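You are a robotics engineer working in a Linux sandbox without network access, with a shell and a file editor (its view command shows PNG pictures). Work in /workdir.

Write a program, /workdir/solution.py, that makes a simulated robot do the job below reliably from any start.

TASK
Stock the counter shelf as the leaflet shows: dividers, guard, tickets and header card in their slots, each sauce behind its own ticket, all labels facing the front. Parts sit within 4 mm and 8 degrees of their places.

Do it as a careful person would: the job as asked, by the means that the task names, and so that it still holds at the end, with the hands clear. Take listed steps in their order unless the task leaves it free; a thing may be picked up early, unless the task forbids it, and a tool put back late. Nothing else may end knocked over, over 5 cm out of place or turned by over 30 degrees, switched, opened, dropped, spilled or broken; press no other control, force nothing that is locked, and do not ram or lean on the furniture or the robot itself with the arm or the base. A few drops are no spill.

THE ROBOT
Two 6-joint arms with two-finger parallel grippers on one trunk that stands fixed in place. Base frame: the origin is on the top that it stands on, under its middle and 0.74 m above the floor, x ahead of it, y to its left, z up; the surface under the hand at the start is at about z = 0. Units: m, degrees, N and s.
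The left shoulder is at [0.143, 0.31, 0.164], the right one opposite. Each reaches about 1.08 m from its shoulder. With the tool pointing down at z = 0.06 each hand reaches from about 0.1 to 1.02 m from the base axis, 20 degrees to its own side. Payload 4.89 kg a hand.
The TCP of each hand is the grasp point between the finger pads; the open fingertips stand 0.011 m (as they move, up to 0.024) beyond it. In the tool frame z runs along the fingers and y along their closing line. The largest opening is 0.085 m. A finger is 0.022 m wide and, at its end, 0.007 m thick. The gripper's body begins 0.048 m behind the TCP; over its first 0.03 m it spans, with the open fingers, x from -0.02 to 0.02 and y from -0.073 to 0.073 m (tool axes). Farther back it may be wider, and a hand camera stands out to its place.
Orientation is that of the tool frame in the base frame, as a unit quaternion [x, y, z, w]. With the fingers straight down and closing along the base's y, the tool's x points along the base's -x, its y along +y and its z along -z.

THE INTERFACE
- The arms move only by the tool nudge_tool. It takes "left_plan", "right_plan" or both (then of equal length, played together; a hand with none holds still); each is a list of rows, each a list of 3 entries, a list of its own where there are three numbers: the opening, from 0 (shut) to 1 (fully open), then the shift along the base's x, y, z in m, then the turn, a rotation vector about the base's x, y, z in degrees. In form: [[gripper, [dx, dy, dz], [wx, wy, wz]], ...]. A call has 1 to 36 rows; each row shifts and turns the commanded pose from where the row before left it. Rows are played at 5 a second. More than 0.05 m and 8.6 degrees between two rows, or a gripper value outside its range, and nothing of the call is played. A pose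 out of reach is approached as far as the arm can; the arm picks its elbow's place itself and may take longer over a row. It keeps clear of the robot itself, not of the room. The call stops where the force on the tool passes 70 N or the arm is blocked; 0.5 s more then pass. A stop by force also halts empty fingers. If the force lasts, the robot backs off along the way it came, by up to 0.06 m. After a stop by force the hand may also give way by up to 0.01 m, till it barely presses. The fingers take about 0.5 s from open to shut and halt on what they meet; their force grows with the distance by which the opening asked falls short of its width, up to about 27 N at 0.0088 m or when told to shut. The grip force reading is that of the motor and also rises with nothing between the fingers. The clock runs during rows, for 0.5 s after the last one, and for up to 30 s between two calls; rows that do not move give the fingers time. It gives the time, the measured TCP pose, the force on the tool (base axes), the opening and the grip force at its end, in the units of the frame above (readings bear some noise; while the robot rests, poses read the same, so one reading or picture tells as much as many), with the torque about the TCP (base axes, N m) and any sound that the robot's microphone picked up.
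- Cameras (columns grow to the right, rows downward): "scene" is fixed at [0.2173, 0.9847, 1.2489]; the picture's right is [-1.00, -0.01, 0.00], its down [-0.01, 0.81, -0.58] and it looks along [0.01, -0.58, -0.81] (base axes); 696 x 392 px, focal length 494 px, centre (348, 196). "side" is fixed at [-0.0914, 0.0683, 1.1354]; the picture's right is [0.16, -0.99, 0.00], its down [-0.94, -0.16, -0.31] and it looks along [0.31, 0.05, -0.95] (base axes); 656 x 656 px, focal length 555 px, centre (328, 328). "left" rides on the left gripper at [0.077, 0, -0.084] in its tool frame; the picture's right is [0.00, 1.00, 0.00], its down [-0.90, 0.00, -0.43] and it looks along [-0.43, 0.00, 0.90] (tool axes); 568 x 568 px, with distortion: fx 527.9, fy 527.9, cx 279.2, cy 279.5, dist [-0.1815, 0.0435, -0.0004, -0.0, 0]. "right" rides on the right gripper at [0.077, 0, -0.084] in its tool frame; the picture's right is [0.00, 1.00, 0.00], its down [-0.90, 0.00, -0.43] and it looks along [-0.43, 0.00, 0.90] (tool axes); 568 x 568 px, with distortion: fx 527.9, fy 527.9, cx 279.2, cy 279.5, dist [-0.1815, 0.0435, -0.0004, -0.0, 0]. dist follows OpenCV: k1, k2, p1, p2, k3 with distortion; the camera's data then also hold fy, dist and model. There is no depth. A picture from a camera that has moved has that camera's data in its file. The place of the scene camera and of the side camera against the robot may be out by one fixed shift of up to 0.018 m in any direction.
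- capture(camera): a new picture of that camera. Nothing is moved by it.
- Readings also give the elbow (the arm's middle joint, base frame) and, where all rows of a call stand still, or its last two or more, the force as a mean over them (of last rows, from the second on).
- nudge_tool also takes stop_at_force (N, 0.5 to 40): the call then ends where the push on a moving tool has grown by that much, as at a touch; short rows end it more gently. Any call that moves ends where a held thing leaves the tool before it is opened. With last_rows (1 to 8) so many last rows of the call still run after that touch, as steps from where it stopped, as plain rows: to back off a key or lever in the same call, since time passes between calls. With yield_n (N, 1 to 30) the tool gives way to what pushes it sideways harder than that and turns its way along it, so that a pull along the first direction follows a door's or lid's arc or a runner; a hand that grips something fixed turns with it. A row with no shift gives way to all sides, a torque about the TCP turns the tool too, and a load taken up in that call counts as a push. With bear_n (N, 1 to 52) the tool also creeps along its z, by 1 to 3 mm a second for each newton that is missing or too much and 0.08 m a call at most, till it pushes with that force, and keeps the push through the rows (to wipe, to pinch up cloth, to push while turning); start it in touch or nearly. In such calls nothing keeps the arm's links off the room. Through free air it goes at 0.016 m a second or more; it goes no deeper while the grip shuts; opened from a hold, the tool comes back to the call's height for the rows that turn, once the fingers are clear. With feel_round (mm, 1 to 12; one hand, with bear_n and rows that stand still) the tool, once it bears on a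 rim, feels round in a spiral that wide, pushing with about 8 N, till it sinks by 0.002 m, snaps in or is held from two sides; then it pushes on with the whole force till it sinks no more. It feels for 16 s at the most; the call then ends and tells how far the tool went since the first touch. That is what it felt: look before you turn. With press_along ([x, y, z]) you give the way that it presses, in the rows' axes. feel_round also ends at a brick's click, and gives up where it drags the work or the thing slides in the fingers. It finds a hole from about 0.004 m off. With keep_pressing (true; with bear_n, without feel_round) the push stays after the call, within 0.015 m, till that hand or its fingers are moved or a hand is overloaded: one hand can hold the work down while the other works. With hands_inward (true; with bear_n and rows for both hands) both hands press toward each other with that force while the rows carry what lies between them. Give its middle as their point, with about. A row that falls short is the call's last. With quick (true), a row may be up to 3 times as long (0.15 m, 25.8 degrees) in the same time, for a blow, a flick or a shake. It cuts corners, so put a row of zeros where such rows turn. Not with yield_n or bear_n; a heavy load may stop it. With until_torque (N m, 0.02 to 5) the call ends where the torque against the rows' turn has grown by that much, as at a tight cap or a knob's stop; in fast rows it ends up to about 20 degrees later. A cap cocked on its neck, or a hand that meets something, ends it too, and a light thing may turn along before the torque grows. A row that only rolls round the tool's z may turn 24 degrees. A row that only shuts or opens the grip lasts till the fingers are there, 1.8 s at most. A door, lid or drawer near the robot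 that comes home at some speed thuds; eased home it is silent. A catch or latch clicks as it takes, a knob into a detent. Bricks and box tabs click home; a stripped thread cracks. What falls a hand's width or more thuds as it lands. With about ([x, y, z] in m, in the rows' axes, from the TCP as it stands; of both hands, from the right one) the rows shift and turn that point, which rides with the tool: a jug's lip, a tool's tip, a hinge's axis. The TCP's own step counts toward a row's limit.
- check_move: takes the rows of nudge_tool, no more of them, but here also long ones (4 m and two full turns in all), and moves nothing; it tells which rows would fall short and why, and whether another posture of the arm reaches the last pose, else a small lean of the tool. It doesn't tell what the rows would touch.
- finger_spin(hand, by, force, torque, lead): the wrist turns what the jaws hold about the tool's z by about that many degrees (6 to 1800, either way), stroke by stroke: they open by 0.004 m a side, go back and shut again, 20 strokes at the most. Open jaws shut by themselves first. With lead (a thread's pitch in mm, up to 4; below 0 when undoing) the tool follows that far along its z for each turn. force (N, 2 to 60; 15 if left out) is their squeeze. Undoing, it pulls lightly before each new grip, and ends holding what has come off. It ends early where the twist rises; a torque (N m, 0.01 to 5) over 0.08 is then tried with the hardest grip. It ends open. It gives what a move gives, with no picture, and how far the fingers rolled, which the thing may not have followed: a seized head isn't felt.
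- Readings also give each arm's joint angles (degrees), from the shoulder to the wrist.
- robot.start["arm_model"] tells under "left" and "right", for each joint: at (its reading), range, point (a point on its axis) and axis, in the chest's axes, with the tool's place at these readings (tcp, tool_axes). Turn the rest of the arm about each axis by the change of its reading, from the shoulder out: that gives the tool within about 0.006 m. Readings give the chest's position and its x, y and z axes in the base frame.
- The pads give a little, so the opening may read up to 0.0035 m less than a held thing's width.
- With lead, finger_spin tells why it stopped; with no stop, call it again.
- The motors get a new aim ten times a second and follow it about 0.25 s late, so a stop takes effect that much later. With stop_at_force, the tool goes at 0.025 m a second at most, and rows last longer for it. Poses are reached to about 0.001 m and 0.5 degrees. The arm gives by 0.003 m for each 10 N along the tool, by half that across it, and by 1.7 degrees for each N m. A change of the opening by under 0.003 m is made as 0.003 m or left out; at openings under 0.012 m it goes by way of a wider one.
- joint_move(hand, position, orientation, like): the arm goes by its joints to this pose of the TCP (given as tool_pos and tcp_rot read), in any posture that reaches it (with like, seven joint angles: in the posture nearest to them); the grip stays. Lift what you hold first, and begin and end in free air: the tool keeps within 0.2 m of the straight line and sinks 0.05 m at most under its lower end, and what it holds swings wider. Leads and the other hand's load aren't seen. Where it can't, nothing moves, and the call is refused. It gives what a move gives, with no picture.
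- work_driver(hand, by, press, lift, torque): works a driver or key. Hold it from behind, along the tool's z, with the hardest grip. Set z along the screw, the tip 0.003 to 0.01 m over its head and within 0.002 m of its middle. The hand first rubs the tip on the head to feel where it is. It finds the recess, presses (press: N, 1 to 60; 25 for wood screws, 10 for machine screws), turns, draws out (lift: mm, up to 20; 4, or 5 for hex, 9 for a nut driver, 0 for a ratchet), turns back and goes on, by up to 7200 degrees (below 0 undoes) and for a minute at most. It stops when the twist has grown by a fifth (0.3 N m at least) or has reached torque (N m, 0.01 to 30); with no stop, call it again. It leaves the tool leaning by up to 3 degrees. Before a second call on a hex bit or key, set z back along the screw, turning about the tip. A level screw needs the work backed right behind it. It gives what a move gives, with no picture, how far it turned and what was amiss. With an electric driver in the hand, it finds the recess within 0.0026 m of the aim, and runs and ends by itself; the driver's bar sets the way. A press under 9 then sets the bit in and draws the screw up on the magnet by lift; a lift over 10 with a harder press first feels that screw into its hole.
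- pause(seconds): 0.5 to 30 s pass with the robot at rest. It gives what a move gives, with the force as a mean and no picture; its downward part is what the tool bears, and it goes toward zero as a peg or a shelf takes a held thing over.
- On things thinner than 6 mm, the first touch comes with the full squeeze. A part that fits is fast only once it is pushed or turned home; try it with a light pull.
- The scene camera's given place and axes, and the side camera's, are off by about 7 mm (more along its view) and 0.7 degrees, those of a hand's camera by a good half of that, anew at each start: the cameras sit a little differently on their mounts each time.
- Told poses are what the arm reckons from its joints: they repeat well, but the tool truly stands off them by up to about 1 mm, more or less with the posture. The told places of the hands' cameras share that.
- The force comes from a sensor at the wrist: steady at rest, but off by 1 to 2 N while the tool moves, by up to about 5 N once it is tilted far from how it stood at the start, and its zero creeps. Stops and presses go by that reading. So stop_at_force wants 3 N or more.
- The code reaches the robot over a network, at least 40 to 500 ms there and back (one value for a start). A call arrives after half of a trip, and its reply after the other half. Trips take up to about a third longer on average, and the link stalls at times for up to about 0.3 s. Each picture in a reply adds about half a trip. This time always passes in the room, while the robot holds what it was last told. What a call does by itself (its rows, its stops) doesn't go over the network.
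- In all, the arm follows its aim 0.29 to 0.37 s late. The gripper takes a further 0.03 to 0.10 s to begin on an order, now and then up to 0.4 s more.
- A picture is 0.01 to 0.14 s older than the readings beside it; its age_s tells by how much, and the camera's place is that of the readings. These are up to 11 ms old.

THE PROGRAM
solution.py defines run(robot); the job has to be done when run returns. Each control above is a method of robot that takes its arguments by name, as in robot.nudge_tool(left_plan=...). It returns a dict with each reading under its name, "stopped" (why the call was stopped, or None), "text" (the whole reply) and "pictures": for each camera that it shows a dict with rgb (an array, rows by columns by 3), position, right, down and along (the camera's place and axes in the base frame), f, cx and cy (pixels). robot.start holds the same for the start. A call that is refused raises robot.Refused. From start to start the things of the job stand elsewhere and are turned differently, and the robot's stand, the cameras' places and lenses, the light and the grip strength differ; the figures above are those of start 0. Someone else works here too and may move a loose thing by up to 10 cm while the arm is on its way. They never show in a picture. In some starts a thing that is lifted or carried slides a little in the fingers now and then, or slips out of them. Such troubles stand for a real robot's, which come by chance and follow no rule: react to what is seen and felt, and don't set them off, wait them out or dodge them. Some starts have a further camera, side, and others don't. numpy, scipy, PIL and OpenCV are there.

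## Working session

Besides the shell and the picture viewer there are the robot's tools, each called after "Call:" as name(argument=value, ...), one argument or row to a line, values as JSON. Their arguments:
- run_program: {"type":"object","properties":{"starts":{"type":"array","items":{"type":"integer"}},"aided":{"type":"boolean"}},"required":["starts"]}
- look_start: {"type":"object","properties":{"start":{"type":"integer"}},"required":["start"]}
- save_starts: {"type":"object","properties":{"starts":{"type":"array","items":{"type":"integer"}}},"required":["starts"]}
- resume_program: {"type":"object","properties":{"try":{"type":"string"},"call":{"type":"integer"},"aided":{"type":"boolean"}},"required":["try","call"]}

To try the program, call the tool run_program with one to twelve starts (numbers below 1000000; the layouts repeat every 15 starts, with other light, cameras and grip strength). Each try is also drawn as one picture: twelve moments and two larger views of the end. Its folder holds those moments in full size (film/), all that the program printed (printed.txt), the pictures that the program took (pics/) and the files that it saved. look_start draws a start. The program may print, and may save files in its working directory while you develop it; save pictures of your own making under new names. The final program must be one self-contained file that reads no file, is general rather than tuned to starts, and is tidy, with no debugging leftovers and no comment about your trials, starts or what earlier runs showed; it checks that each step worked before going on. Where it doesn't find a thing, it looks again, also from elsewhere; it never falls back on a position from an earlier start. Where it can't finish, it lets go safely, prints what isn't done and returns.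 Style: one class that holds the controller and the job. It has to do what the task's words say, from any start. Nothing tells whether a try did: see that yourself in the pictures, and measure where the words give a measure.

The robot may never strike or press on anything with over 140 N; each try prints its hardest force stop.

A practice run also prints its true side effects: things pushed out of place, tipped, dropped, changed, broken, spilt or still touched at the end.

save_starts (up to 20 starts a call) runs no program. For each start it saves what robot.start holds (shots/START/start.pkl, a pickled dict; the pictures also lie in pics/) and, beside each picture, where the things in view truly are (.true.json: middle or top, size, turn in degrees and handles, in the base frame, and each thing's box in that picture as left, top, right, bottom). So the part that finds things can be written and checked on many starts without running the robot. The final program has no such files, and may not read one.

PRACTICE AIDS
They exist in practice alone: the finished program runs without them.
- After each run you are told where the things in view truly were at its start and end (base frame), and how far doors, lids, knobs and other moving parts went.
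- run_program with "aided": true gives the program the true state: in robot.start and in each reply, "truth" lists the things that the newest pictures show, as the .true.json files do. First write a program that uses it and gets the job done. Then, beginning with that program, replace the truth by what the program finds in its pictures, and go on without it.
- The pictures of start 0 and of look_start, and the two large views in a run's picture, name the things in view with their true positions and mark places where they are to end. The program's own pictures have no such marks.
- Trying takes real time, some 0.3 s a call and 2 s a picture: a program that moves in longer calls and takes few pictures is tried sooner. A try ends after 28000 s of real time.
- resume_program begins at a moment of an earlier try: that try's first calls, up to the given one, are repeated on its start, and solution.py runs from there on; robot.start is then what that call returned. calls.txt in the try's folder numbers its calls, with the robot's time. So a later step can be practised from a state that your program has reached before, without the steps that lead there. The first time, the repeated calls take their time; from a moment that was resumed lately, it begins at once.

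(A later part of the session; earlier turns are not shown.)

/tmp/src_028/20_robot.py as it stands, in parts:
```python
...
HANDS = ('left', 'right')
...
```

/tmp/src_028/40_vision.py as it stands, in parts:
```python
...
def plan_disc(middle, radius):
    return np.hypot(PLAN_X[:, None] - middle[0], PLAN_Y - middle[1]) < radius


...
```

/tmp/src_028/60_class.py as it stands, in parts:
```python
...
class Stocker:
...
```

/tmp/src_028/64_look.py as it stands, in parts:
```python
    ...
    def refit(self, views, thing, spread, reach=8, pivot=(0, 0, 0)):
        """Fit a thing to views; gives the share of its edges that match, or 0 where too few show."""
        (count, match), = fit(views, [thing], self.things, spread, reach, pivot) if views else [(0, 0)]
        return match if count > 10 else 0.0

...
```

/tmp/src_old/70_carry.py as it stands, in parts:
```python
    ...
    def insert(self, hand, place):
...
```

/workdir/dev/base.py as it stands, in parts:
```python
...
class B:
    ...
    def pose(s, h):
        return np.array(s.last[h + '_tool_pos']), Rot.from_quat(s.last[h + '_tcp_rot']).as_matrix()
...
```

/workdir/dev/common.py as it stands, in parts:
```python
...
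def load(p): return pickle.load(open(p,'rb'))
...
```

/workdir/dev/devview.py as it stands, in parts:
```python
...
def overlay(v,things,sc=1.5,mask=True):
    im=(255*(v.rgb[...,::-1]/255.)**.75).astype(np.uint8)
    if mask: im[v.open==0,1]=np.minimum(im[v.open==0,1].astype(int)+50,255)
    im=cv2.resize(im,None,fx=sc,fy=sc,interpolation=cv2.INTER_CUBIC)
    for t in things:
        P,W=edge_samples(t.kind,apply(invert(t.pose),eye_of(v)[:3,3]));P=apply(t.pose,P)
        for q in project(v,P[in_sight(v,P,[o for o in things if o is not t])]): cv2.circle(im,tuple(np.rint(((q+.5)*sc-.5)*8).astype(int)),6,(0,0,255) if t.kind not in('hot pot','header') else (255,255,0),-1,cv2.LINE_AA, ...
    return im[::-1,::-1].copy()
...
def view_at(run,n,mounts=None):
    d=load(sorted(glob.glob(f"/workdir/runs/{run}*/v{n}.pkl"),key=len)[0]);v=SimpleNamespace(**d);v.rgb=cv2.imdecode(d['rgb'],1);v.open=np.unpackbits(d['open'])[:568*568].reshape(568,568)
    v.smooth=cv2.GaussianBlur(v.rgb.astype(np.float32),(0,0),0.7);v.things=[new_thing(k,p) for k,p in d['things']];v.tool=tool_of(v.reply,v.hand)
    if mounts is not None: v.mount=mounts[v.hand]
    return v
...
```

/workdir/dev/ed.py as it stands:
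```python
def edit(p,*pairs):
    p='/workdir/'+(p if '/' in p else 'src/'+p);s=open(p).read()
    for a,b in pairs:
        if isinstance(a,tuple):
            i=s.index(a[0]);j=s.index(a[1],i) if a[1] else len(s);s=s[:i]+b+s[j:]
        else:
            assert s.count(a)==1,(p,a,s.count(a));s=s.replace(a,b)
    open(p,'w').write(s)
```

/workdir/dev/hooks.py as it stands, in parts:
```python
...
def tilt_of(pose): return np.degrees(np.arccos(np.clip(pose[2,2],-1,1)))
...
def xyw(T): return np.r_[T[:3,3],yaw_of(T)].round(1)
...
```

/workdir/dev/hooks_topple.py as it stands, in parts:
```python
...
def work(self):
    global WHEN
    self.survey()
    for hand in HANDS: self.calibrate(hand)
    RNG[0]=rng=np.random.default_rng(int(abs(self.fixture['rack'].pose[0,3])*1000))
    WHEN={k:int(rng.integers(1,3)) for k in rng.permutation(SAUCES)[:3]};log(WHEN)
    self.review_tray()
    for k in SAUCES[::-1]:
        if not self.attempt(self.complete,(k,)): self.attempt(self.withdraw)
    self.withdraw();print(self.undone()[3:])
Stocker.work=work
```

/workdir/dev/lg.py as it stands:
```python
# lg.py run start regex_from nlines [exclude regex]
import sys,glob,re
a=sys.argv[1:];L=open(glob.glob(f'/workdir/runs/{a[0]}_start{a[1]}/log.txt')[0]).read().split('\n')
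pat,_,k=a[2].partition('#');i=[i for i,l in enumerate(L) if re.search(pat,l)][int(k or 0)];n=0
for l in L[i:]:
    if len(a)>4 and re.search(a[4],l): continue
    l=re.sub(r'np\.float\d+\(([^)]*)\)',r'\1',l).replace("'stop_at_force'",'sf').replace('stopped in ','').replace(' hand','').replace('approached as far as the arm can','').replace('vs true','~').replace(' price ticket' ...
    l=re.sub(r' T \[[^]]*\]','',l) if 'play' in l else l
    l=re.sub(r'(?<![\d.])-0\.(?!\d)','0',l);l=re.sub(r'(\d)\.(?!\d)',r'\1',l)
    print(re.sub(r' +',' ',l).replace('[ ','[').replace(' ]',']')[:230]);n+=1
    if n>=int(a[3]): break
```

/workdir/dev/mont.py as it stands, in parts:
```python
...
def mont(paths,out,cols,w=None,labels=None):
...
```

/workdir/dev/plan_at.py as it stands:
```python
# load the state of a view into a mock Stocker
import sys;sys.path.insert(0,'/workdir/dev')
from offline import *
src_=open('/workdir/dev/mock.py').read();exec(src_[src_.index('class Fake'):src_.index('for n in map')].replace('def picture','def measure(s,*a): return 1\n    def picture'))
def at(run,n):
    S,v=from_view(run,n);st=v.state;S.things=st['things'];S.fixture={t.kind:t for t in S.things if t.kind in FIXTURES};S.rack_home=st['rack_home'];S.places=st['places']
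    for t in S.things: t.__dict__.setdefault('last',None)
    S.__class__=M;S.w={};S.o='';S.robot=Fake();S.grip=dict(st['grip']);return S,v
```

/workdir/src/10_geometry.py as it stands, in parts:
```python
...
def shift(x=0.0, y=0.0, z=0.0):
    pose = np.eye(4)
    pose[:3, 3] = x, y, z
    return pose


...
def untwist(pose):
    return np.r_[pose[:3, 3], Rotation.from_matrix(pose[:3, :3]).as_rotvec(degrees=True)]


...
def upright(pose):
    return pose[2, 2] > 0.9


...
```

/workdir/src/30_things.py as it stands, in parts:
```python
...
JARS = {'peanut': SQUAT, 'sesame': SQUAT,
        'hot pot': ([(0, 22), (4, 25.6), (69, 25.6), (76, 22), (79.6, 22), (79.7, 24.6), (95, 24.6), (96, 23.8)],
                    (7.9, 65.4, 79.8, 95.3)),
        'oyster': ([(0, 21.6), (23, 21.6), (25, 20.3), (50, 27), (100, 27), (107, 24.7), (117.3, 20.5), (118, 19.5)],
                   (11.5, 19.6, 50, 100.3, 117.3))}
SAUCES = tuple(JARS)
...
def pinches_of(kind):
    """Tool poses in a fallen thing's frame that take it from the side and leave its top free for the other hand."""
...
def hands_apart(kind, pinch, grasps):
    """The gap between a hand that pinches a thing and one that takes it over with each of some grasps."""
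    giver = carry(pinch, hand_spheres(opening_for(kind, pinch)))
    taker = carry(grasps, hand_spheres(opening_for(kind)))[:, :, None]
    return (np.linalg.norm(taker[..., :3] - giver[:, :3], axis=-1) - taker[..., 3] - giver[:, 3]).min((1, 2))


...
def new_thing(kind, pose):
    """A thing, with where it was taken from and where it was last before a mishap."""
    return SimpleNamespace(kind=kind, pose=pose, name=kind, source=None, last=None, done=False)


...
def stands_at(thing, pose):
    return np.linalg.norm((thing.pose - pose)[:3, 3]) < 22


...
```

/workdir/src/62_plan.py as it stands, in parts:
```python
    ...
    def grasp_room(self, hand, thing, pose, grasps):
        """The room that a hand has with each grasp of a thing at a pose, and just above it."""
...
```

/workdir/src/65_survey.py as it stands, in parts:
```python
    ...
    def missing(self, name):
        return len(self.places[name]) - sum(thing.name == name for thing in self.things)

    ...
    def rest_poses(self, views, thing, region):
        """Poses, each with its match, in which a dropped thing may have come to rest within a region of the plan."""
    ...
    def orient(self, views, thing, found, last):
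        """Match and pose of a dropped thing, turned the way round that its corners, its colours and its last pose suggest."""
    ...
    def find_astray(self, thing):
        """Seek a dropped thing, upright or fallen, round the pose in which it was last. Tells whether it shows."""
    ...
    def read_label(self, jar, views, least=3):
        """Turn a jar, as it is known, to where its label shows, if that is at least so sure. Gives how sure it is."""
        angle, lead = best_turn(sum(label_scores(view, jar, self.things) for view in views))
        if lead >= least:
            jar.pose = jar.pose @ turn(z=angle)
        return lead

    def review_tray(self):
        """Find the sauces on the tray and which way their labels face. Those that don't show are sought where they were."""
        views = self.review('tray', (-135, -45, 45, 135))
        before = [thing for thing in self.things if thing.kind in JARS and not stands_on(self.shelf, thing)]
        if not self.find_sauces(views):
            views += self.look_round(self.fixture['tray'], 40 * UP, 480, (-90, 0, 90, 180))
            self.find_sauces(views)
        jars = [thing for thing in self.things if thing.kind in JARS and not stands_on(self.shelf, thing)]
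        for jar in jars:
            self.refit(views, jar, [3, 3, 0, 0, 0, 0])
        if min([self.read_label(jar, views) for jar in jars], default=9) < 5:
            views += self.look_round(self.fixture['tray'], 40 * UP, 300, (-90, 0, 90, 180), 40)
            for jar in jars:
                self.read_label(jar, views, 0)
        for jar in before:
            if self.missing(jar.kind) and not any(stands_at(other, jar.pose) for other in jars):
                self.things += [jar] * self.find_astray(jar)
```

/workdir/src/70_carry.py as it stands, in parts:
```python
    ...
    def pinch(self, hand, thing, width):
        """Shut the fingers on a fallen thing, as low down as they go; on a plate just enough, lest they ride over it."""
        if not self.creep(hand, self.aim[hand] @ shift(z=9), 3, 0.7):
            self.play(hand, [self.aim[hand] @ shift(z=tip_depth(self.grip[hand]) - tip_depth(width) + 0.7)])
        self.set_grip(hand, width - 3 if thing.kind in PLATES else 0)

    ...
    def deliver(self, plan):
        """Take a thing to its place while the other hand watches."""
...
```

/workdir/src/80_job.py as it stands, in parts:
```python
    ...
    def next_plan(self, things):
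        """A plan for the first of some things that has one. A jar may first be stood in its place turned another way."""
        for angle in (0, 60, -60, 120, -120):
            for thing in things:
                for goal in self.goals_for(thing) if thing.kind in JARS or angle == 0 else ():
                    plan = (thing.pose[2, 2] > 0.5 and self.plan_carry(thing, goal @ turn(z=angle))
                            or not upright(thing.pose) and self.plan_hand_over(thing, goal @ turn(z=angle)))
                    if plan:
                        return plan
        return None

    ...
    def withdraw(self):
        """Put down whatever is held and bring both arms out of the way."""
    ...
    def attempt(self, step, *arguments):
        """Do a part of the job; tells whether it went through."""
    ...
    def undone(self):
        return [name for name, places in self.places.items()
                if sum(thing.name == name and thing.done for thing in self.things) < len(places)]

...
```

Call:
run_program(
  starts=[1,3,8],
  aided=true,
)

```text
start 1: the program ran to its end; ended at 431 s after 192 calls; force stops 0; side effects: none; picture: runs/037_start1/film.png
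truly, at the start (base frame, m): shelf divider middle [0.343, -0.236, 0.032], turned 17.0 degrees; shelf divider middle [0.357, -0.282, 0.032], turned 17.0 degrees; shelf divider middle [0.372, -0.328, 0.032], turned 17.0 degrees; front guard middle [0.359, -0.436, 0.022], turned 17.0 degrees; header card middle [0.345, -0.393, 0.046], turned 17.0 degrees; peanut butter price ticket middle [0.198, -0.376, 0.028], turned -73.0 degrees; sesame paste price ticket middle [0.257, -0.358, 0.028], turned -73.0 degrees; hot pot dip price ticket middle [0.175, -0.302, 0.028], turned -73.0 degrees; oyster sauce price ticket middle [0.234, -0.283, 0.028], turned -73.0 degrees; small sesame paste jar middle [0.304, 0.421, 0.044], turned -20.0 degrees; small peanut butter jar middle [0.331, 0.348, 0.044], turned -105.0 degrees; small hot pot dip jar middle [0.358, 0.274, 0.052], turned 5.0 degrees; small peanut butter jar middle [0.378, 0.448, 0.044], turned -150.0 degrees; small sesame paste jar middle [0.404, 0.374, 0.044], turned -90.0 degrees; small hot pot dip jar middle [0.431, 0.301, 0.052], turned -55.0 degrees; small oyster sauce bottle middle [0.478, 0.401, 0.063], turned -125.0 degrees
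truly, at the end (base frame, m): shelf divider middle [0.343, -0.236, 0.032], turned 17.0 degrees; shelf divider middle [0.357, -0.282, 0.032], turned 17.0 degrees; shelf divider middle [0.372, -0.328, 0.032], turned 17.0 degrees; front guard middle [0.359, -0.436, 0.022], turned 17.0 degrees; header card middle [0.345, -0.393, 0.046], turned 17.0 degrees; peanut butter price ticket middle [0.198, -0.376, 0.028], turned -73.0 degrees; sesame paste price ticket middle [0.257, -0.358, 0.028], turned -73.0 degrees; hot pot dip price ticket middle [0.175, -0.302, 0.028], turned -73.0 degrees; oyster sauce price ticket middle [0.234, -0.283, 0.028], turned -73.0 degrees; small sesame paste jar middle [0.305, 0.421, 0.044], turned -20.0 degrees; small peanut butter jar middle [0.331, 0.348, 0.044], turned -105.0 degrees; small hot pot dip jar middle [0.358, 0.274, 0.052], turned 5.0 degrees; small peanut butter jar middle [0.378, 0.448, 0.044], turned -150.0 degrees; small sesame paste jar middle [0.405, 0.374, 0.044], turned -90.0 degrees; small hot pot dip jar middle [0.413, 0.307, 0.052], turned -57.0 degrees; small oyster sauce bottle middle [0.368, -0.094, 0.109], turned -90.0 degrees
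Trouble: made-up drop of oyster.
~^^^^^^^^^^^^
  File "solution.py", line 2002, in complete
    self.recover(plan.thing)
    ~~~~~~~~~~~~^^^^^^^^^^^^
  File "solution.py", line 2104, in g
    try: r=f(self,*a,**k)
           ~^^^^^^^^^^^^^
  File "solution.py", line 1985, in recover
    self.review_tray()
    ~~~~~~~~~~~~~~~~^^
  File "solution.py", line 2104, in g
    try: r=f(self,*a,**k)
           ~^^^^^^^^^^^^^
  File "solution.py", line 1662, in review_tray
    self.things += [jar] * self.find_astray(jar)
                   ~~~~~~^~~~~~~~~~~~~~~~~~~~~~~
TypeError: can't multiply sequence by non-int of type 'numpy.bool'

start 3: the program ran to its end; ended at 356 s after 170 calls; force stops 0; side effects: none; picture: runs/037_start3/film.png
truly, at the start (base frame, m): shelf divider middle [0.418, -0.19, 0.032], turned -16.0 degrees; shelf divider middle [0.405, -0.236, 0.032], turned -16.0 degrees; shelf divider middle [0.391, -0.282, 0.032], turned -16.0 degrees; front guard middle [0.32, -0.364, 0.022], turned -16.0 degrees; header card middle [0.333, -0.321, 0.046], turned -16.0 degrees; peanut butter price ticket middle [0.22, -0.226, 0.028], turned -106.0 degrees; sesame paste price ticket middle [0.28, -0.243, 0.028], turned -106.0 degrees; hot pot dip price ticket middle [0.242, -0.151, 0.028], turned -106.0 degrees; oyster sauce price ticket middle [0.302, -0.168, 0.028], turned -106.0 degrees; small sesame paste jar middle [0.325, 0.477, 0.044], turned -29.0 degrees; small peanut butter jar middle [0.34, 0.401, 0.044], turned -114.0 degrees; small hot pot dip jar middle [0.356, 0.324, 0.052], turned -4.0 degrees; small peanut butter jar middle [0.402, 0.493, 0.044], turned -159.0 degrees; small sesame paste jar middle [0.417, 0.416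, 0.044], turned -99.0 degrees; small hot pot dip jar middle [0.432, 0.339, 0.052], turned -64.0 degrees; small oyster sauce bottle middle [0.494, 0.431, 0.063], turned -134.0 degrees
truly, at the end (base frame, m): shelf divider middle [0.418, -0.19, 0.032], turned -16.0 degrees; shelf divider middle [0.405, -0.236, 0.032], turned -16.0 degrees; shelf divider middle [0.391, -0.282, 0.032], turned -16.0 degrees; front guard middle [0.32, -0.364, 0.022], turned -16.0 degrees; header card middle [0.333, -0.321, 0.046], turned -16.0 degrees; peanut butter price ticket middle [0.22, -0.226, 0.028], turned -106.0 degrees; sesame paste price ticket middle [0.28, -0.243, 0.028], turned -106.0 degrees; hot pot dip price ticket middle [0.242, -0.151, 0.028], turned -106.0 degrees; oyster sauce price ticket middle [0.302, -0.168, 0.028], turned -106.0 degrees; small sesame paste jar middle [0.325, 0.478, 0.044], turned -29.0 degrees; small peanut butter jar middle [0.341, 0.401, 0.044], turned -114.0 degrees; small hot pot dip jar middle [0.356, 0.324, 0.052], turned -4.0 degrees; small peanut butter jar middle [0.398, 0.493, 0.044], turned -160.0 degrees; small sesame paste jar middle [0.417, 0.416, 0.044], turned -99.0 degrees; small hot pot dip jar middle [0.432, 0.34, 0.052], turned -64.0 degrees; small oyster sauce bottle middle [0.462, 0.488, 0.031], turned -168.0 degrees
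Trouble: made-up drop of oyster.
~^^^^^^^^^^^^
  File "solution.py", line 2002, in complete
    self.recover(plan.thing)
    ~~~~~~~~~~~~^^^^^^^^^^^^
  File "solution.py", line 2104, in g
    try: r=f(self,*a,**k)
           ~^^^^^^^^^^^^^
  File "solution.py", line 1985, in recover
    self.review_tray()
    ~~~~~~~~~~~~~~~~^^
  File "solution.py", line 2104, in g
    try: r=f(self,*a,**k)
           ~^^^^^^^^^^^^^
  File "solution.py", line 1662, in review_tray
    self.things += [jar] * self.find_astray(jar)
                   ~~~~~~^~~~~~~~~~~~~~~~~~~~~~~
TypeError: can't multiply sequence by non-int of type 'numpy.bool'

start 8: the program ran to its end; ended at 452 s after 190 calls; force stops 0; side effects: none; picture: runs/037_start8/film.png
truly, at the start (base frame, m): shelf divider middle [0.378, -0.294, 0.032], turned -4.0 degrees; shelf divider middle [0.375, -0.342, 0.032], turned -4.0 degrees; shelf divider middle [0.372, -0.39, 0.032], turned -4.0 degrees; front guard middle [0.321, -0.486, 0.022], turned -4.0 degrees; header card middle [0.323, -0.441, 0.046], turned -4.0 degrees; peanut butter price ticket middle [0.192, -0.373, 0.028], turned -94.0 degrees; sesame paste price ticket middle [0.254, -0.376, 0.028], turned -94.0 degrees; hot pot dip price ticket middle [0.197, -0.295, 0.028], turned -94.0 degrees; oyster sauce price ticket middle [0.259, -0.299, 0.028], turned -94.0 degrees; small sesame paste jar middle [0.218, 0.408, 0.044], turned -37.0 degrees; small peanut butter jar middle [0.222, 0.33, 0.044], turned -122.0 degrees; small hot pot dip jar middle [0.226, 0.253, 0.052], turned -12.0 degrees; small peanut butter jar middle [0.296, 0.412, 0.044], turned -167.0 degrees; small sesame paste jar middle [0.3, 0.334, 0.044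], turned -107.0 degrees; small hot pot dip jar middle [0.304, 0.256, 0.052], turned -72.0 degrees; small oyster sauce bottle middle [0.378, 0.338, 0.063], turned -142.0 degrees
truly, at the end (base frame, m): shelf divider middle [0.378, -0.294, 0.032], turned -4.0 degrees; shelf divider middle [0.375, -0.342, 0.032], turned -4.0 degrees; shelf divider middle [0.372, -0.39, 0.032], turned -4.0 degrees; front guard middle [0.321, -0.486, 0.022], turned -4.0 degrees; header card middle [0.323, -0.441, 0.046], turned -4.0 degrees; peanut butter price ticket middle [0.192, -0.373, 0.028], turned -94.0 degrees; sesame paste price ticket middle [0.254, -0.376, 0.028], turned -94.0 degrees; hot pot dip price ticket middle [0.197, -0.295, 0.028], turned -94.0 degrees; oyster sauce price ticket middle [0.259, -0.299, 0.028], turned -94.0 degrees; small sesame paste jar middle [0.218, 0.408, 0.044], turned -37.0 degrees; small peanut butter jar middle [0.222, 0.33, 0.044], turned -122.0 degrees; small hot pot dip jar middle [0.226, 0.253, 0.052], turned -12.0 degrees; small peanut butter jar middle [0.296, 0.412, 0.044], turned -167.0 degrees; small sesame paste jar middle [0.3, 0.334, 0.044], turned -107.0 degrees; small hot pot dip jar middle [0.304, 0.256, 0.052], turned -72.0 degrees; small oyster sauce bottle middle [0.658, 0.475, 0.027], turned 42.0 degrees
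Trouble: made-up drop of oyster.
~^^^^^^^^^^^^
  File "solution.py", line 2002, in complete
    self.recover(plan.thing)
    ~~~~~~~~~~~~^^^^^^^^^^^^
  File "solution.py", line 2104, in g
    try: r=f(self,*a,**k)
           ~^^^^^^^^^^^^^
  File "solution.py", line 1985, in recover
    self.review_tray()
    ~~~~~~~~~~~~~~~~^^
  File "solution.py", line 2104, in g
    try: r=f(self,*a,**k)
           ~^^^^^^^^^^^^^
  File "solution.py", line 1662, in review_tray
    self.things += [jar] * self.find_astray(jar)
                   ~~~~~~^~~~~~~~~~~~~~~~~~~~~~~
TypeError: can't multiply sequence by non-int of type 'numpy.bool'
```

```bash
cd /workdir; for s in 1 3 8; do python3 dev/lg.py 037 $s 'DROP' 40 'face|play|< refit|read_label|File|\^|    ' | cut -c1-220; done
```

```text
DROP oyster []
!! deliver made-up drop of oyster
> recover oyster t 297.1 call 137
> withdraw t 297.1 call 137
> review_tray t 307.0 call 140
pic 35 left t 316.4 call 144
pic 36 left t 321.9 call 147
pic 37 left t 328.4 call 150
pic 38 left t 333.8 call 153
pic 39 left t 349.7 call 157
pic 40 left t 356.4 call 160
pic 41 left t 362.5 call 163
pic 42 left t 366.9 call 166
pic 43 left t 384.8 call 170
pic 44 left t 391.5 call 173
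pic 45 left t 397.8 call 176
pic 46 left t 402.3 call 179
> find_astray oyster t 402.3 call 179
pic 47 left t 406.7 call 182
pic 48 left t 418.7 call 186
pic 49 left t 424.9 call 189
pic 50 left t 430.8 call 192
< orient = [0.91,[483.6 369.1 25.2 -13.9]] 
< orient = [0.36,[482.5 370.5 30.2 -9.7]] 
< orient = [0.26,[487.4 383.8 21.5 -12.8]] 
< orient = [0.43,[430.7 243.8 29.9 -24.6]] 
< find_astray oyster = True [483.6 369.1 25.2 45.8] ~ [101.2 408.6 -66.3] yaw 135.8 tilt 0/72.8
Traceback (most recent call last):
TypeError: can't multiply sequence by non-int of type 'numpy.bool'

DROP oyster [('small oyster sauce bottle', [0.462, 0.488, 0.031], -168.0, 90)]
!! deliver made-up drop of oyster
> recover oyster t 256.1 call 128
> withdraw t 256.1 call 128
> review_tray t 267.2 call 131
pic 31 left t 276.3 call 135
pic 32 left t 281.1 call 138
pic 33 left t 287.1 call 141
pic 34 left t 292.2 call 144
pic 35 left t 306.8 call 148
pic 36 left t 312.3 call 151
pic 37 left t 318.2 call 154
pic 38 left t 322.4 call 157
> find_astray oyster t 322.4 call 157
pic 39 left t 333.9 call 160
pic 40 left t 338.6 call 163
pic 41 left t 350.8 call 167
pic 42 left t 356.1 call 170
< orient = [0.81,[474.2 430.8 31.4 -168.3]] 
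< orient = [0.56,[472.7 436.1 26.6 -168.8]] 
< orient = [0.36,[474.2 409.6 17.2 -171.5]] 
< orient = [0.55,[445.8 569.6 31 -168.5]] 
< find_astray oyster = True [474.2 430.8 31.4 -168.7] ~ [0.2 0.6 0] yaw -0.7 tilt 90/90.4
Traceback (most recent call last):
TypeError: can't multiply sequence by non-int of type 'numpy.bool'

DROP oyster [('small oyster sauce bottle', [0.658, 0.475, 0.027], 42.0, 90)]
!! deliver made-up drop of oyster
> recover oyster t 254.3 call 116
> withdraw t 254.3 call 116
> review_tray t 266.0 call 119
pic 30 left t 275.6 call 123
 check left would fall short: row 19, 20, 21, 22 (row 19: the arm would meet the robot's body; short by 0.01 m and 0.0 degrees; no clear posture reaches the last pose from here; it does with the tool turned by [-11.0, 10
 check left would fall short: row 28, 29, 30, 31 (row 28: the arm would meet the robot's body; short by 0.01 m and 0.0 degrees; no clear posture reaches the last pose from here; it does with the tool turned by [-11.0, 10
 check left would fall short: row 31, 32, 33, 34 (row 31: the arm would meet the robot's body; short by 0.011 m and 0.0 degrees; no clear posture reaches the last pose from here; it does with the tool turned by [-11.0, 1
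 check left would fall short: row 34, 35, 36 (row 34: the arm would meet the robot's body; short by 0.016 m and 0.0 degrees; no clear posture reaches the last pose from here; it does with the tool turned by [-11.0, 10.0,
 check left would fall short: row 34, 35, 36 (row 34: the arm would meet the robot's body; short by 0.009 m and 0.0 degrees; no clear posture reaches the last pose from here; it does with the tool turned by [-11.0, 10.0,
pic 31 left t 282.8 call 131
pic 32 left t 290.0 call 134
pic 33 left t 295.9 call 137
pic 34 left t 313.2 call 141
pic 35 left t 319.6 call 144
pic 36 left t 327.2 call 147
pic 37 left t 332.2 call 150
pic 38 left t 354.6 call 154
pic 39 left t 365.3 call 158
pic 40 left t 371.5 call 161
pic 41 left t 376.6 call 164
> find_astray oyster t 376.6 call 164
pic 42 left t 384.4 call 167
pic 43 left t 389.9 call 170
pic 44 left t 403.4 call 174
pic 45 left t 409.8 call 177
< orient = [0.28,[315.6 210.5 46.3 -180]] 
pic 46 left t 427.1 call 180
pic 47 left t 432.2 call 183
pic 48 left t 445.8 call 187
pic 49 left t 451.8 call 190
< orient = [0.70,[618.8 520.3 26 -137.5]] 
< orient = [0.60,[719.6 408.4 26.8 -138.2]] 
< orient = [0.25,[614.6 508.3 87.6 -139.8]] 
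< find_astray oyster = True [618.8 520.3 26 42.3] ~ [0.6 1.8 -1.9] yaw 0.3 tilt 90/90.9
Traceback (most recent call last):
TypeError: can't multiply sequence by non-int of type 'numpy.bool'
```

```bash
cd /workdir; cat > /tmp/e.py <<'E'
import sys;sys.path.insert(0,'/workdir/dev')
from ed import edit
edit('65_survey.py',("""            if self.missing(jar.kind) and not any(stands_at(other, jar.pose) for other in jars):
                self.things += [jar] * self.find_astray(jar)
""","""            if self.missing(jar.kind) and not any(stands_at(other, jar.pose) for other in jars) and self.find_astray(jar):
                self.things.append(jar)
"""))
E
python3 /tmp/e.py; grep -n '\] \* [a-z(]' src/*.py | grep -v 'np\.\|\[0\] \*' | cut -c1-170; cat > /tmp/t1.py <<'E'
import sys;sys.path.insert(0,'/workdir/dev')
from plan_at import *
ims=[]
for run,ns in (('037_start1',(47,48,49,50)),('037_start3',(39,40,41,42)),('037_start8',(46,47,48,49))):
    S,v=at(run,ns[-1]);V=[view_at(run,n) for n in ns];t0=time.time()
    t=new_thing('oyster',np.eye(4));last={'1':(478,401),'3':(494,431),'8':(600,450)}[run[-1]]
    S.refit=lambda *a:Stocker.refit(S,*a)
    rests=sorted(S.rest_poses(V,t,plan_disc(last,150)),key=lambda o:-o[0]);m,t.pose=S.orient(V,t,rests[0][1],t.pose);lead=Stocker.read_label(S,t,V,0);del S.refit
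    print(run,m,untwist(t.pose),lead,time.time()-t0);pickle.dump(t.pose,open(f'/tmp/{run}.pkl','wb'));S.things.append(t);ims+=[overlay(x,S.things,1) for x in V[:3:2]]
mont(ims,'/tmp/m.png',3,450,list('112233'))
E
python3 /tmp/t1.py
```

```text
src/40_vision.py:90:    track = pixels[:, None] + offsets[:, None] * across[:, None]
src/40_vision.py:126:    strength = evidence.strength[:, 1:-1] * peak
src/45_labels.py:48:    shade = down @ (misfit[:, 0] * weight) @ across / (down @ weight @ across + 1e-6)
src/45_labels.py:49:    cast = 0.5 * (misfit[:, 1:] * weight).sum((2, 3), keepdims=True) / weight.sum()
src/63_move.py:20:        rows = self.rows(hand, [*poses] + [poses[-1]] * rest, self.grip[hand])
src/80_job.py:92:        for plate in self.review_rack() + [thing] * (not stands_on(self.fixture['rack'], thing)):
src/80_job.py:108:                self.failures += [plan] * (not plan.thing.done)
037_start1 0.9058709042837747 [483.65 369.08  25.24  58.97 -45.59  39.34] 8.375084 11.713429927825928
037_start3 0.8126780053374126 [ 474.2   430.81   31.4    12.97 -121.7  -120.96] 29.971397 10.903670310974121
037_start8 0.7042978534971339 [618.76 520.29  25.98  86.2   33.72  32.94] 8.630064 11.459909200668335
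```

View /tmp/m.png

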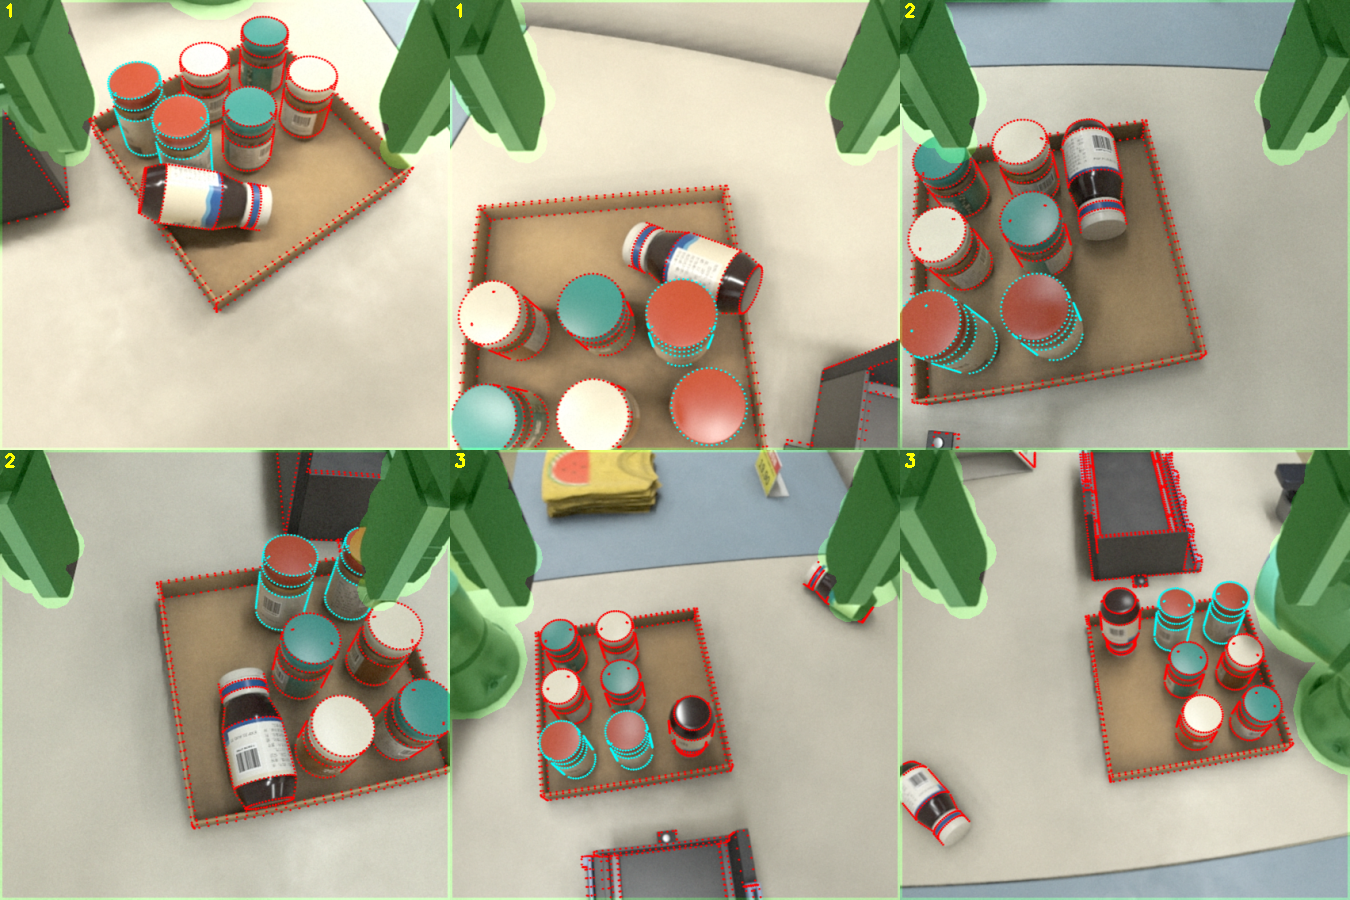

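```bash
cd /workdir; cat > /tmp/t1.py <<'E'
import sys;sys.path.insert(0,'/workdir/dev')
from plan_at import *
for run,n in (('037_start1',50),('037_start3',42),('037_start8',49)):
    S,v=at(run,n);t0=time.time();S.withdraw()
    t=new_thing('oyster',load(f'/tmp/{run}.pkl'));S.things.append(t)
    P=pinches_of('oyster');print(run,len(P),[np.sort(S.grasp_room(h,t,t.pose,P))[::-1][:4] for h in HANDS])
    p=S.next_plan([t]);print(round(time.time()-t0),'s')
    if p:
        print(p.hand,'pinch',(p.pinch[:3,3].round(),(t.pose@p.pinch)[:3,2].round(1),xyw(p.meeting)),'grasp',p.grasp[:3,3].round(),round(180-tilt_of(p.grasp)),xyw(p.goal),hands_apart('oyster',p.pinch@shift(z=9),p.grasp[None]))
        try: S.deliver(p);print('ok',S.o)
        except RuntimeError as e: print('!!',e)
E
python3 /tmp/t1.py
```

```text
037_start1 240 [array([1.96, 1.96, 0.23, 0.23]), array([-0.01, -0.01, -2.32, -2.32])]
1 s
right pinch (array([16., -4., 59.]), array([-0.8, -0.2, -0.6]), array([550.8,  34.2, 230.7, 120. ])) grasp [ -0.  -0. 107.] 0 [310.7 -95.2  49.8 -89.9] [29.63]
!! no way to the oyster
037_start3 240 [array([4.41, 4.41, 3.49, 3.49]), array([-5.22, -5.22, -8.15, -8.15])]
1 s
right pinch (array([-8., 14., 59.]), array([-0.5,  0.1, -0.9]), array([560. ,  35.4, 230.7, -30. ])) grasp [  0.   0. 107.] 0 [310.8 -45.3  49.9 -90. ] [21.7]
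ok oys:r0(271,52,-15) 
037_start8 240 [array([3.8 , 3.8 , 2.3 , 1.58]), array([-55.28, -55.28, -64.98, -64.98])]
0 s
right pinch (array([-8., 14., 65.]), array([ 0.2,  0.5, -0.8]), array([560. ,  28.7, 219.1, -30. ])) grasp [  0.  -0. 107.] 0 [ 366.  -145.2   49.7  -90.1] [11.72]
ok oys:r0(269,62,0) 
```

```bash
cd /workdir; cat > /tmp/e.py <<'E'
import sys;sys.path.insert(0,'/workdir/dev')
from ed import edit
edit('80_job.py',('''        """A plan for the first of some things that has one. A jar may first be stood in its place turned another way."""
        for angle in (0, 60, -60, 120, -120):
            for thing in things:
''','''        """A plan for the first of some things that has one, fallen ones last. A jar may first be stood in its place
        turned another way."""
        for angle in (0, 60, -60, 120, -120):
            for thing in sorted(things, key=lambda thing: not upright(thing.pose)):
'''))
edit('dev/hooks_topple.py',("""    for k in SAUCES[::-1]:
        if not self.attempt(self.complete,(k,)): self.attempt(self.withdraw)
""","""    self.attempt(self.complete,SAUCES[::-1])
"""),("rng.permutation(SAUCES)[:3]","rng.permutation(SAUCES)[:2]"),("self.undone()[3:]","[k for k in self.undone() if k in JARS]"))
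E
python3 /tmp/e.py; python3 dev/build.py dev/hooks.py dev/hooks_topple.py
```

```text
(no output)
```

Call:
run_program(
  starts=[1,3,8,5],
  aided=true,
)

```text
start 1: the program ran to its end; ended at 240 s after 110 calls; force stops 0; side effects: none; picture: runs/038_start1/film.png
truly, at the start (base frame, m): shelf divider middle [0.343, -0.236, 0.032], turned 17.0 degrees; shelf divider middle [0.357, -0.282, 0.032], turned 17.0 degrees; shelf divider middle [0.372, -0.328, 0.032], turned 17.0 degrees; front guard middle [0.359, -0.436, 0.022], turned 17.0 degrees; header card middle [0.345, -0.393, 0.046], turned 17.0 degrees; peanut butter price ticket middle [0.198, -0.376, 0.028], turned -73.0 degrees; sesame paste price ticket middle [0.257, -0.358, 0.028], turned -73.0 degrees; hot pot dip price ticket middle [0.175, -0.302, 0.028], turned -73.0 degrees; oyster sauce price ticket middle [0.234, -0.283, 0.028], turned -73.0 degrees; small sesame paste jar middle [0.304, 0.421, 0.044], turned -20.0 degrees; small peanut butter jar middle [0.331, 0.348, 0.044], turned -105.0 degrees; small hot pot dip jar middle [0.358, 0.274, 0.052], turned 5.0 degrees; small peanut butter jar middle [0.378, 0.448, 0.044], turned -150.0 degrees; small sesame paste jar middle [0.404, 0.374, 0.044], turned -90.0 degrees; small hot pot dip jar middle [0.431, 0.301, 0.052], turned -55.0 degrees; small oyster sauce bottle middle [0.478, 0.401, 0.063], turned -125.0 degrees
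truly, at the end (base frame, m): shelf divider middle [0.343, -0.236, 0.032], turned 17.0 degrees; shelf divider middle [0.357, -0.282, 0.032], turned 17.0 degrees; shelf divider middle [0.372, -0.328, 0.032], turned 17.0 degrees; front guard middle [0.359, -0.436, 0.022], turned 17.0 degrees; header card middle [0.345, -0.393, 0.046], turned 17.0 degrees; peanut butter price ticket middle [0.198, -0.376, 0.028], turned -73.0 degrees; sesame paste price ticket middle [0.257, -0.358, 0.028], turned -73.0 degrees; hot pot dip price ticket middle [0.175, -0.302, 0.028], turned -73.0 degrees; oyster sauce price ticket middle [0.234, -0.283, 0.028], turned -73.0 degrees; small sesame paste jar middle [0.305, 0.421, 0.044], turned -20.0 degrees; small peanut butter jar middle [0.331, 0.348, 0.044], turned -105.0 degrees; small hot pot dip jar middle [0.358, 0.275, 0.052], turned 5.0 degrees; small peanut butter jar middle [0.378, 0.448, 0.044], turned -150.0 degrees; small sesame paste jar middle [0.405, 0.375, 0.044], turned -90.0 degrees; small hot pot dip jar middle [0.431, 0.301, 0.052], turned -55.0 degrees; small oyster sauce bottle middle [0.729, 0.81, 0.027], turned 64.0 degrees
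Trouble: made-up drop of oyster.
Trouble: the left arm cannot get out of the way.
ost recent call last):
  File "solution.py", line 2132, in run
    try: Stocker(Spy(robot)).work()
         ~~~~~~~~~~~~~~~~~~~~~~~~^^
  File "solution.py", line 2163, in work
    self.withdraw();print([k for k in self.undone() if k in JARS])
    ~~~~~~~~~~~~~^^
  File "solution.py", line 2105, in g
    try: r=f(self,*a,**k)
           ~^^^^^^^^^^^^^
  File "solution.py", line 1976, in withdraw
    self.park(hand)
    ~~~~~~~~~^^^^^^
  File "solution.py", line 1344, in park
    raise RuntimeError(f'the {hand} arm cannot get out of the way')
RuntimeError: the left arm cannot get out of the way

start 3: the program ran to its end; ended at 998 s after 456 calls; force stops 0; side effects: none; picture: runs/038_start3/film.png
truly, at the start (base frame, m): shelf divider middle [0.418, -0.19, 0.032], turned -16.0 degrees; shelf divider middle [0.405, -0.236, 0.032], turned -16.0 degrees; shelf divider middle [0.391, -0.282, 0.032], turned -16.0 degrees; front guard middle [0.32, -0.364, 0.022], turned -16.0 degrees; header card middle [0.333, -0.321, 0.046], turned -16.0 degrees; peanut butter price ticket middle [0.22, -0.226, 0.028], turned -106.0 degrees; sesame paste price ticket middle [0.28, -0.243, 0.028], turned -106.0 degrees; hot pot dip price ticket middle [0.242, -0.151, 0.028], turned -106.0 degrees; oyster sauce price ticket middle [0.302, -0.168, 0.028], turned -106.0 degrees; small sesame paste jar middle [0.325, 0.477, 0.044], turned -29.0 degrees; small peanut butter jar middle [0.34, 0.401, 0.044], turned -114.0 degrees; small hot pot dip jar middle [0.356, 0.324, 0.052], turned -4.0 degrees; small peanut butter jar middle [0.402, 0.493, 0.044], turned -159.0 degrees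; small sesame paste jar middle [0.417, 0.416, 0.044], turned -99.0 degrees; small hot pot dip jar middle [0.432, 0.339, 0.052], turned -64.0 degrees; small oyster sauce bottle middle [0.494, 0.431, 0.063], turned -134.0 degrees
truly, at the end (base frame, m): shelf divider middle [0.418, -0.19, 0.032], turned -16.0 degrees; shelf divider middle [0.405, -0.236, 0.032], turned -16.0 degrees; shelf divider middle [0.391, -0.282, 0.032], turned -16.0 degrees; front guard middle [0.32, -0.364, 0.022], turned -16.0 degrees; header card middle [0.333, -0.321, 0.046], turned -16.0 degrees; peanut butter price ticket middle [0.22, -0.226, 0.028], turned -106.0 degrees; sesame paste price ticket middle [0.28, -0.243, 0.028], turned -106.0 degrees; hot pot dip price ticket middle [0.242, -0.151, 0.028], turned -106.0 degrees; oyster sauce price ticket middle [0.302, -0.168, 0.028], turned -106.0 degrees; small sesame paste jar middle [0.367, 0.108, 0.09], turned -89.0 degrees; small peanut butter jar middle [0.368, 0.184, 0.09], turned -90.0 degrees; small hot pot dip jar middle [0.367, 0.032, 0.098], turned -91.0 degrees; small peanut butter jar middle [0.31, 0.184, 0.09], turned -91.0 degrees; small sesame paste jar middle [0.31, 0.108, 0.09], turned -90.0 degrees; small hot pot dip jar middle [0.308, 0.032, 0.098], turned -89.0 degrees; small oyster sauce bottle middle [0.311, -0.044, 0.109], turned -91.0 degrees
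Trouble: made-up drop of sesame.
Trouble: made-up drop of peanut.
[]

start 8: the program ran to its end; ended at 262 s after 114 calls; force stops 0; side effects: none; picture: runs/038_start8/film.png
truly, at the start (base frame, m): shelf divider middle [0.378, -0.294, 0.032], turned -4.0 degrees; shelf divider middle [0.375, -0.342, 0.032], turned -4.0 degrees; shelf divider middle [0.372, -0.39, 0.032], turned -4.0 degrees; front guard middle [0.321, -0.486, 0.022], turned -4.0 degrees; header card middle [0.323, -0.441, 0.046], turned -4.0 degrees; peanut butter price ticket middle [0.192, -0.373, 0.028], turned -94.0 degrees; sesame paste price ticket middle [0.254, -0.376, 0.028], turned -94.0 degrees; hot pot dip price ticket middle [0.197, -0.295, 0.028], turned -94.0 degrees; oyster sauce price ticket middle [0.259, -0.299, 0.028], turned -94.0 degrees; small sesame paste jar middle [0.218, 0.408, 0.044], turned -37.0 degrees; small peanut butter jar middle [0.222, 0.33, 0.044], turned -122.0 degrees; small hot pot dip jar middle [0.226, 0.253, 0.052], turned -12.0 degrees; small peanut butter jar middle [0.296, 0.412, 0.044], turned -167.0 degrees; small sesame paste jar middle [0.3, 0.334, 0.044], turned -107.0 degrees; small hot pot dip jar middle [0.304, 0.256, 0.052], turned -72.0 degrees; small oyster sauce bottle middle [0.378, 0.338, 0.063], turned -142.0 degrees
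truly, at the end (base frame, m): shelf divider middle [0.378, -0.294, 0.032], turned -4.0 degrees; shelf divider middle [0.375, -0.342, 0.032], turned -4.0 degrees; shelf divider middle [0.372, -0.39, 0.032], turned -4.0 degrees; front guard middle [0.321, -0.486, 0.022], turned -4.0 degrees; header card middle [0.323, -0.441, 0.046], turned -4.0 degrees; peanut butter price ticket middle [0.192, -0.373, 0.028], turned -94.0 degrees; sesame paste price ticket middle [0.254, -0.376, 0.028], turned -94.0 degrees; hot pot dip price ticket middle [0.197, -0.295, 0.028], turned -94.0 degrees; oyster sauce price ticket middle [0.259, -0.299, 0.028], turned -94.0 degrees; small sesame paste jar middle [0.219, 0.408, 0.044], turned -37.0 degrees; small peanut butter jar middle [0.222, 0.331, 0.044], turned -122.0 degrees; small hot pot dip jar middle [0.226, 0.253, 0.052], turned -12.0 degrees; small peanut butter jar middle [0.296, 0.412, 0.044], turned -167.0 degrees; small sesame paste jar middle [0.273, 0.334, 0.044], turned -114.0 degrees; small hot pot dip jar middle [0.304, 0.256, 0.052], turned -72.0 degrees; small oyster sauce bottle middle [0.36, 0.319, 0.031], turned -108.0 degrees
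Trouble: made-up drop of oyster.
Trouble: the left arm cannot get out of the way.
ost recent call last):
  File "solution.py", line 2132, in run
    try: Stocker(Spy(robot)).work()
         ~~~~~~~~~~~~~~~~~~~~~~~~^^
  File "solution.py", line 2163, in work
    self.withdraw();print([k for k in self.undone() if k in JARS])
    ~~~~~~~~~~~~~^^
  File "solution.py", line 2105, in g
    try: r=f(self,*a,**k)
           ~^^^^^^^^^^^^^
  File "solution.py", line 1976, in withdraw
    self.park(hand)
    ~~~~~~~~~^^^^^^
  File "solution.py", line 1344, in park
    raise RuntimeError(f'the {hand} arm cannot get out of the way')
RuntimeError: the left arm cannot get out of the way

start 5: the program ran to its end; ended at 404 s after 169 calls; force stops 0; side effects: none; picture: runs/038_start5/film.png
truly, at the start (base frame, m): shelf divider middle [0.338, -0.291, 0.032], turned 20.0 degrees; shelf divider middle [0.355, -0.336, 0.032], turned 20.0 degrees; shelf divider middle [0.371, -0.381, 0.032], turned 20.0 degrees; front guard middle [0.363, -0.489, 0.022], turned 20.0 degrees; header card middle [0.348, -0.447, 0.046], turned 20.0 degrees; peanut butter price ticket middle [0.2, -0.438, 0.028], turned -70.0 degrees; sesame paste price ticket middle [0.258, -0.416, 0.028], turned -70.0 degrees; hot pot dip price ticket middle [0.173, -0.364, 0.028], turned -70.0 degrees; oyster sauce price ticket middle [0.231, -0.343, 0.028], turned -70.0 degrees; small sesame paste jar middle [0.246, 0.365, 0.044], turned -47.0 degrees; small peanut butter jar middle [0.237, 0.287, 0.044], turned -132.0 degrees; small hot pot dip jar middle [0.227, 0.21, 0.052], turned -22.0 degrees; small peanut butter jar middle [0.324, 0.355, 0.044], turned -177.0 degrees; small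 sesame paste jar middle [0.314, 0.278, 0.044], turned -117.0 degrees; small hot pot dip jar middle [0.305, 0.201, 0.052], turned -82.0 degrees; small oyster sauce bottle middle [0.392, 0.268, 0.063], turned -152.0 degrees
truly, at the end (base frame, m): shelf divider middle [0.338, -0.291, 0.032], turned 20.0 degrees; shelf divider middle [0.355, -0.336, 0.032], turned 20.0 degrees; shelf divider middle [0.371, -0.381, 0.032], turned 20.0 degrees; front guard middle [0.363, -0.489, 0.022], turned 20.0 degrees; header card middle [0.348, -0.447, 0.046], turned 20.0 degrees; peanut butter price ticket middle [0.2, -0.438, 0.028], turned -70.0 degrees; sesame paste price ticket middle [0.258, -0.416, 0.028], turned -70.0 degrees; hot pot dip price ticket middle [0.173, -0.364, 0.028], turned -70.0 degrees; oyster sauce price ticket middle [0.231, -0.343, 0.028], turned -70.0 degrees; small sesame paste jar middle [0.246, 0.365, 0.044], turned -47.0 degrees; small peanut butter jar middle [0.237, 0.288, 0.044], turned -132.0 degrees; small hot pot dip jar middle [0.227, 0.21, 0.052], turned -22.0 degrees; small peanut butter jar middle [0.324, 0.355, 0.044], turned -177.0 degrees; small sesame paste jar middle [0.314, 0.278, 0.044], turned -117.0 degrees; small hot pot dip jar middle [0.305, 0.201, 0.052], turned -82.0 degrees; small oyster sauce bottle middle [0.429, 0.271, 0.067], turned -147.0 degrees
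Trouble: made-up drop of oyster.
Trouble: cannot find the oyster.
['peanut', 'sesame', 'hot pot', 'oyster']
```

```bash
cd /workdir; for s in 3 5; do grep 'DROP\|orient\|find_astray\|> hand_over\|!!' runs/038_start$s/log.txt | cut -c1-200; done;  python3 dev/lg.py 038 8 'DROP' 12 | cut -c1-200; grep '^pic' runs/038_start5/log.txt | tail -n 12 | tr '\n' ';'
```

```text
DROP sesame [('small sesame paste jar', [0.447, 0.364, 0.03], -150.0, 90)]
!! deliver made-up drop of sesame
> find_astray sesame t 557.8 call 268
< orient = [0.92,[ 427.1  399.8   29.2 -150.3]] 
< orient = [0.42,[ 455.9  349.3   30.5 -150.2]] 
< orient = [0.55,[ 426.6  399.9   25.9 -149.7]] 
< orient = [0.53,[442.2 374.6   0.7 180. ]] 
< find_astray sesame = True [427.1 399.8  29.2 -95.3] vs true [-0.1  1.1 -0.5] yaw 54.7 tilt 90/89.7
DROP peanut [('small sesame paste jar', [0.447, 0.364, 0.03], -150.0, 90)]
!! deliver made-up drop of peanut
> find_astray sesame t 686.4 call 325
< orient = [0.92,[ 426.7  400.1   31.9 -150.2]] 
< orient = [0.59,[ 415.5  419.7   31.2 -150.6]] 
< orient = [0.53,[ 480.2  306.1   24.8 -150.3]] 
< orient = [0.57,[ 426.5  399.9   26.2 -149.6]] 
< find_astray sesame = True [426.7 400.1  31.9 -96. ] vs true [-0.4  1.4  0.7] yaw 54.0 tilt 90/91.7
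> hand_over sesame right (array([-15.,  -8.,  36., -24.,  88.,  24.]), array([ 560. ,   13.6,  242.6, -120. ])) tilt 0 at [ 0. -0. 82.] t 882.0 call 407
DROP oyster [('small oyster sauce bottle', [0.429, 0.271, 0.067], -147.0, 24)]
!! deliver made-up drop of oyster
> find_astray oyster t 307.6 call 139
< orient = [0.44,[442.4 270.2   4.8 180. ]] 
< orient = [0.19,[410.3 273.   48.  180. ]] 
< orient = [0.17,[426.6 183.6  74.  174. ]] 
< orient = [0.15,[418.2 223.4  46.5 180. ]] 
< orient = [0.27,[406.2 226.4   5.3 180. ]] 
< orient = [0.48,[437.6 286.    6.  179.9]] 
< orient = [0.26,[ 410.6  271.9   49.4 -180. ]] 
< orient = [0.22,[ 452.8  202.2   24.8 -162.6]] 
< find_astray oyster = False [390.9 270.6   4.1 143.5] vs true [-38.1  -0.4  -3.9] yaw -69.5 tilt 24/0.0
DROP oyster [('small oyster sauce bottle', [0.36, 0.319, 0.031], -108.0, 90)]
!! deliver made-up drop of oyster
> recover oyster t 260.9 call 114
> withdraw t 260.9 call 114
!! withdraw the left arm cannot get out of the way
!! recover the left arm cannot get out of the way
> withdraw t 260.9 call 114
!! withdraw the left arm cannot get out of the way
Traceback (most recent call last):
 File "solution.py", line 2132, in run
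 try: Stocker(Spy(robot)).work()
 ~~~~~~~~~~~~~~~~~~~~~~~~^^
pic 34 left t 290.1 call 130;pic 35 left t 296.3 call 133;pic 36 left t 302.9 call 136;pic 37 left t 307.6 call 139;pic 38 left t 318.4 call 142;pic 39 left t 323.3 call 145;pic 40 left t 335.7 call 149;pic 41 left t 341.5 call 152;pic 42 left t 359.3 call 155;pic 43 left t 366.8 call 160;pic 44 left t 379.8 call 164;pic 45 left t 385.6 call 167;
```

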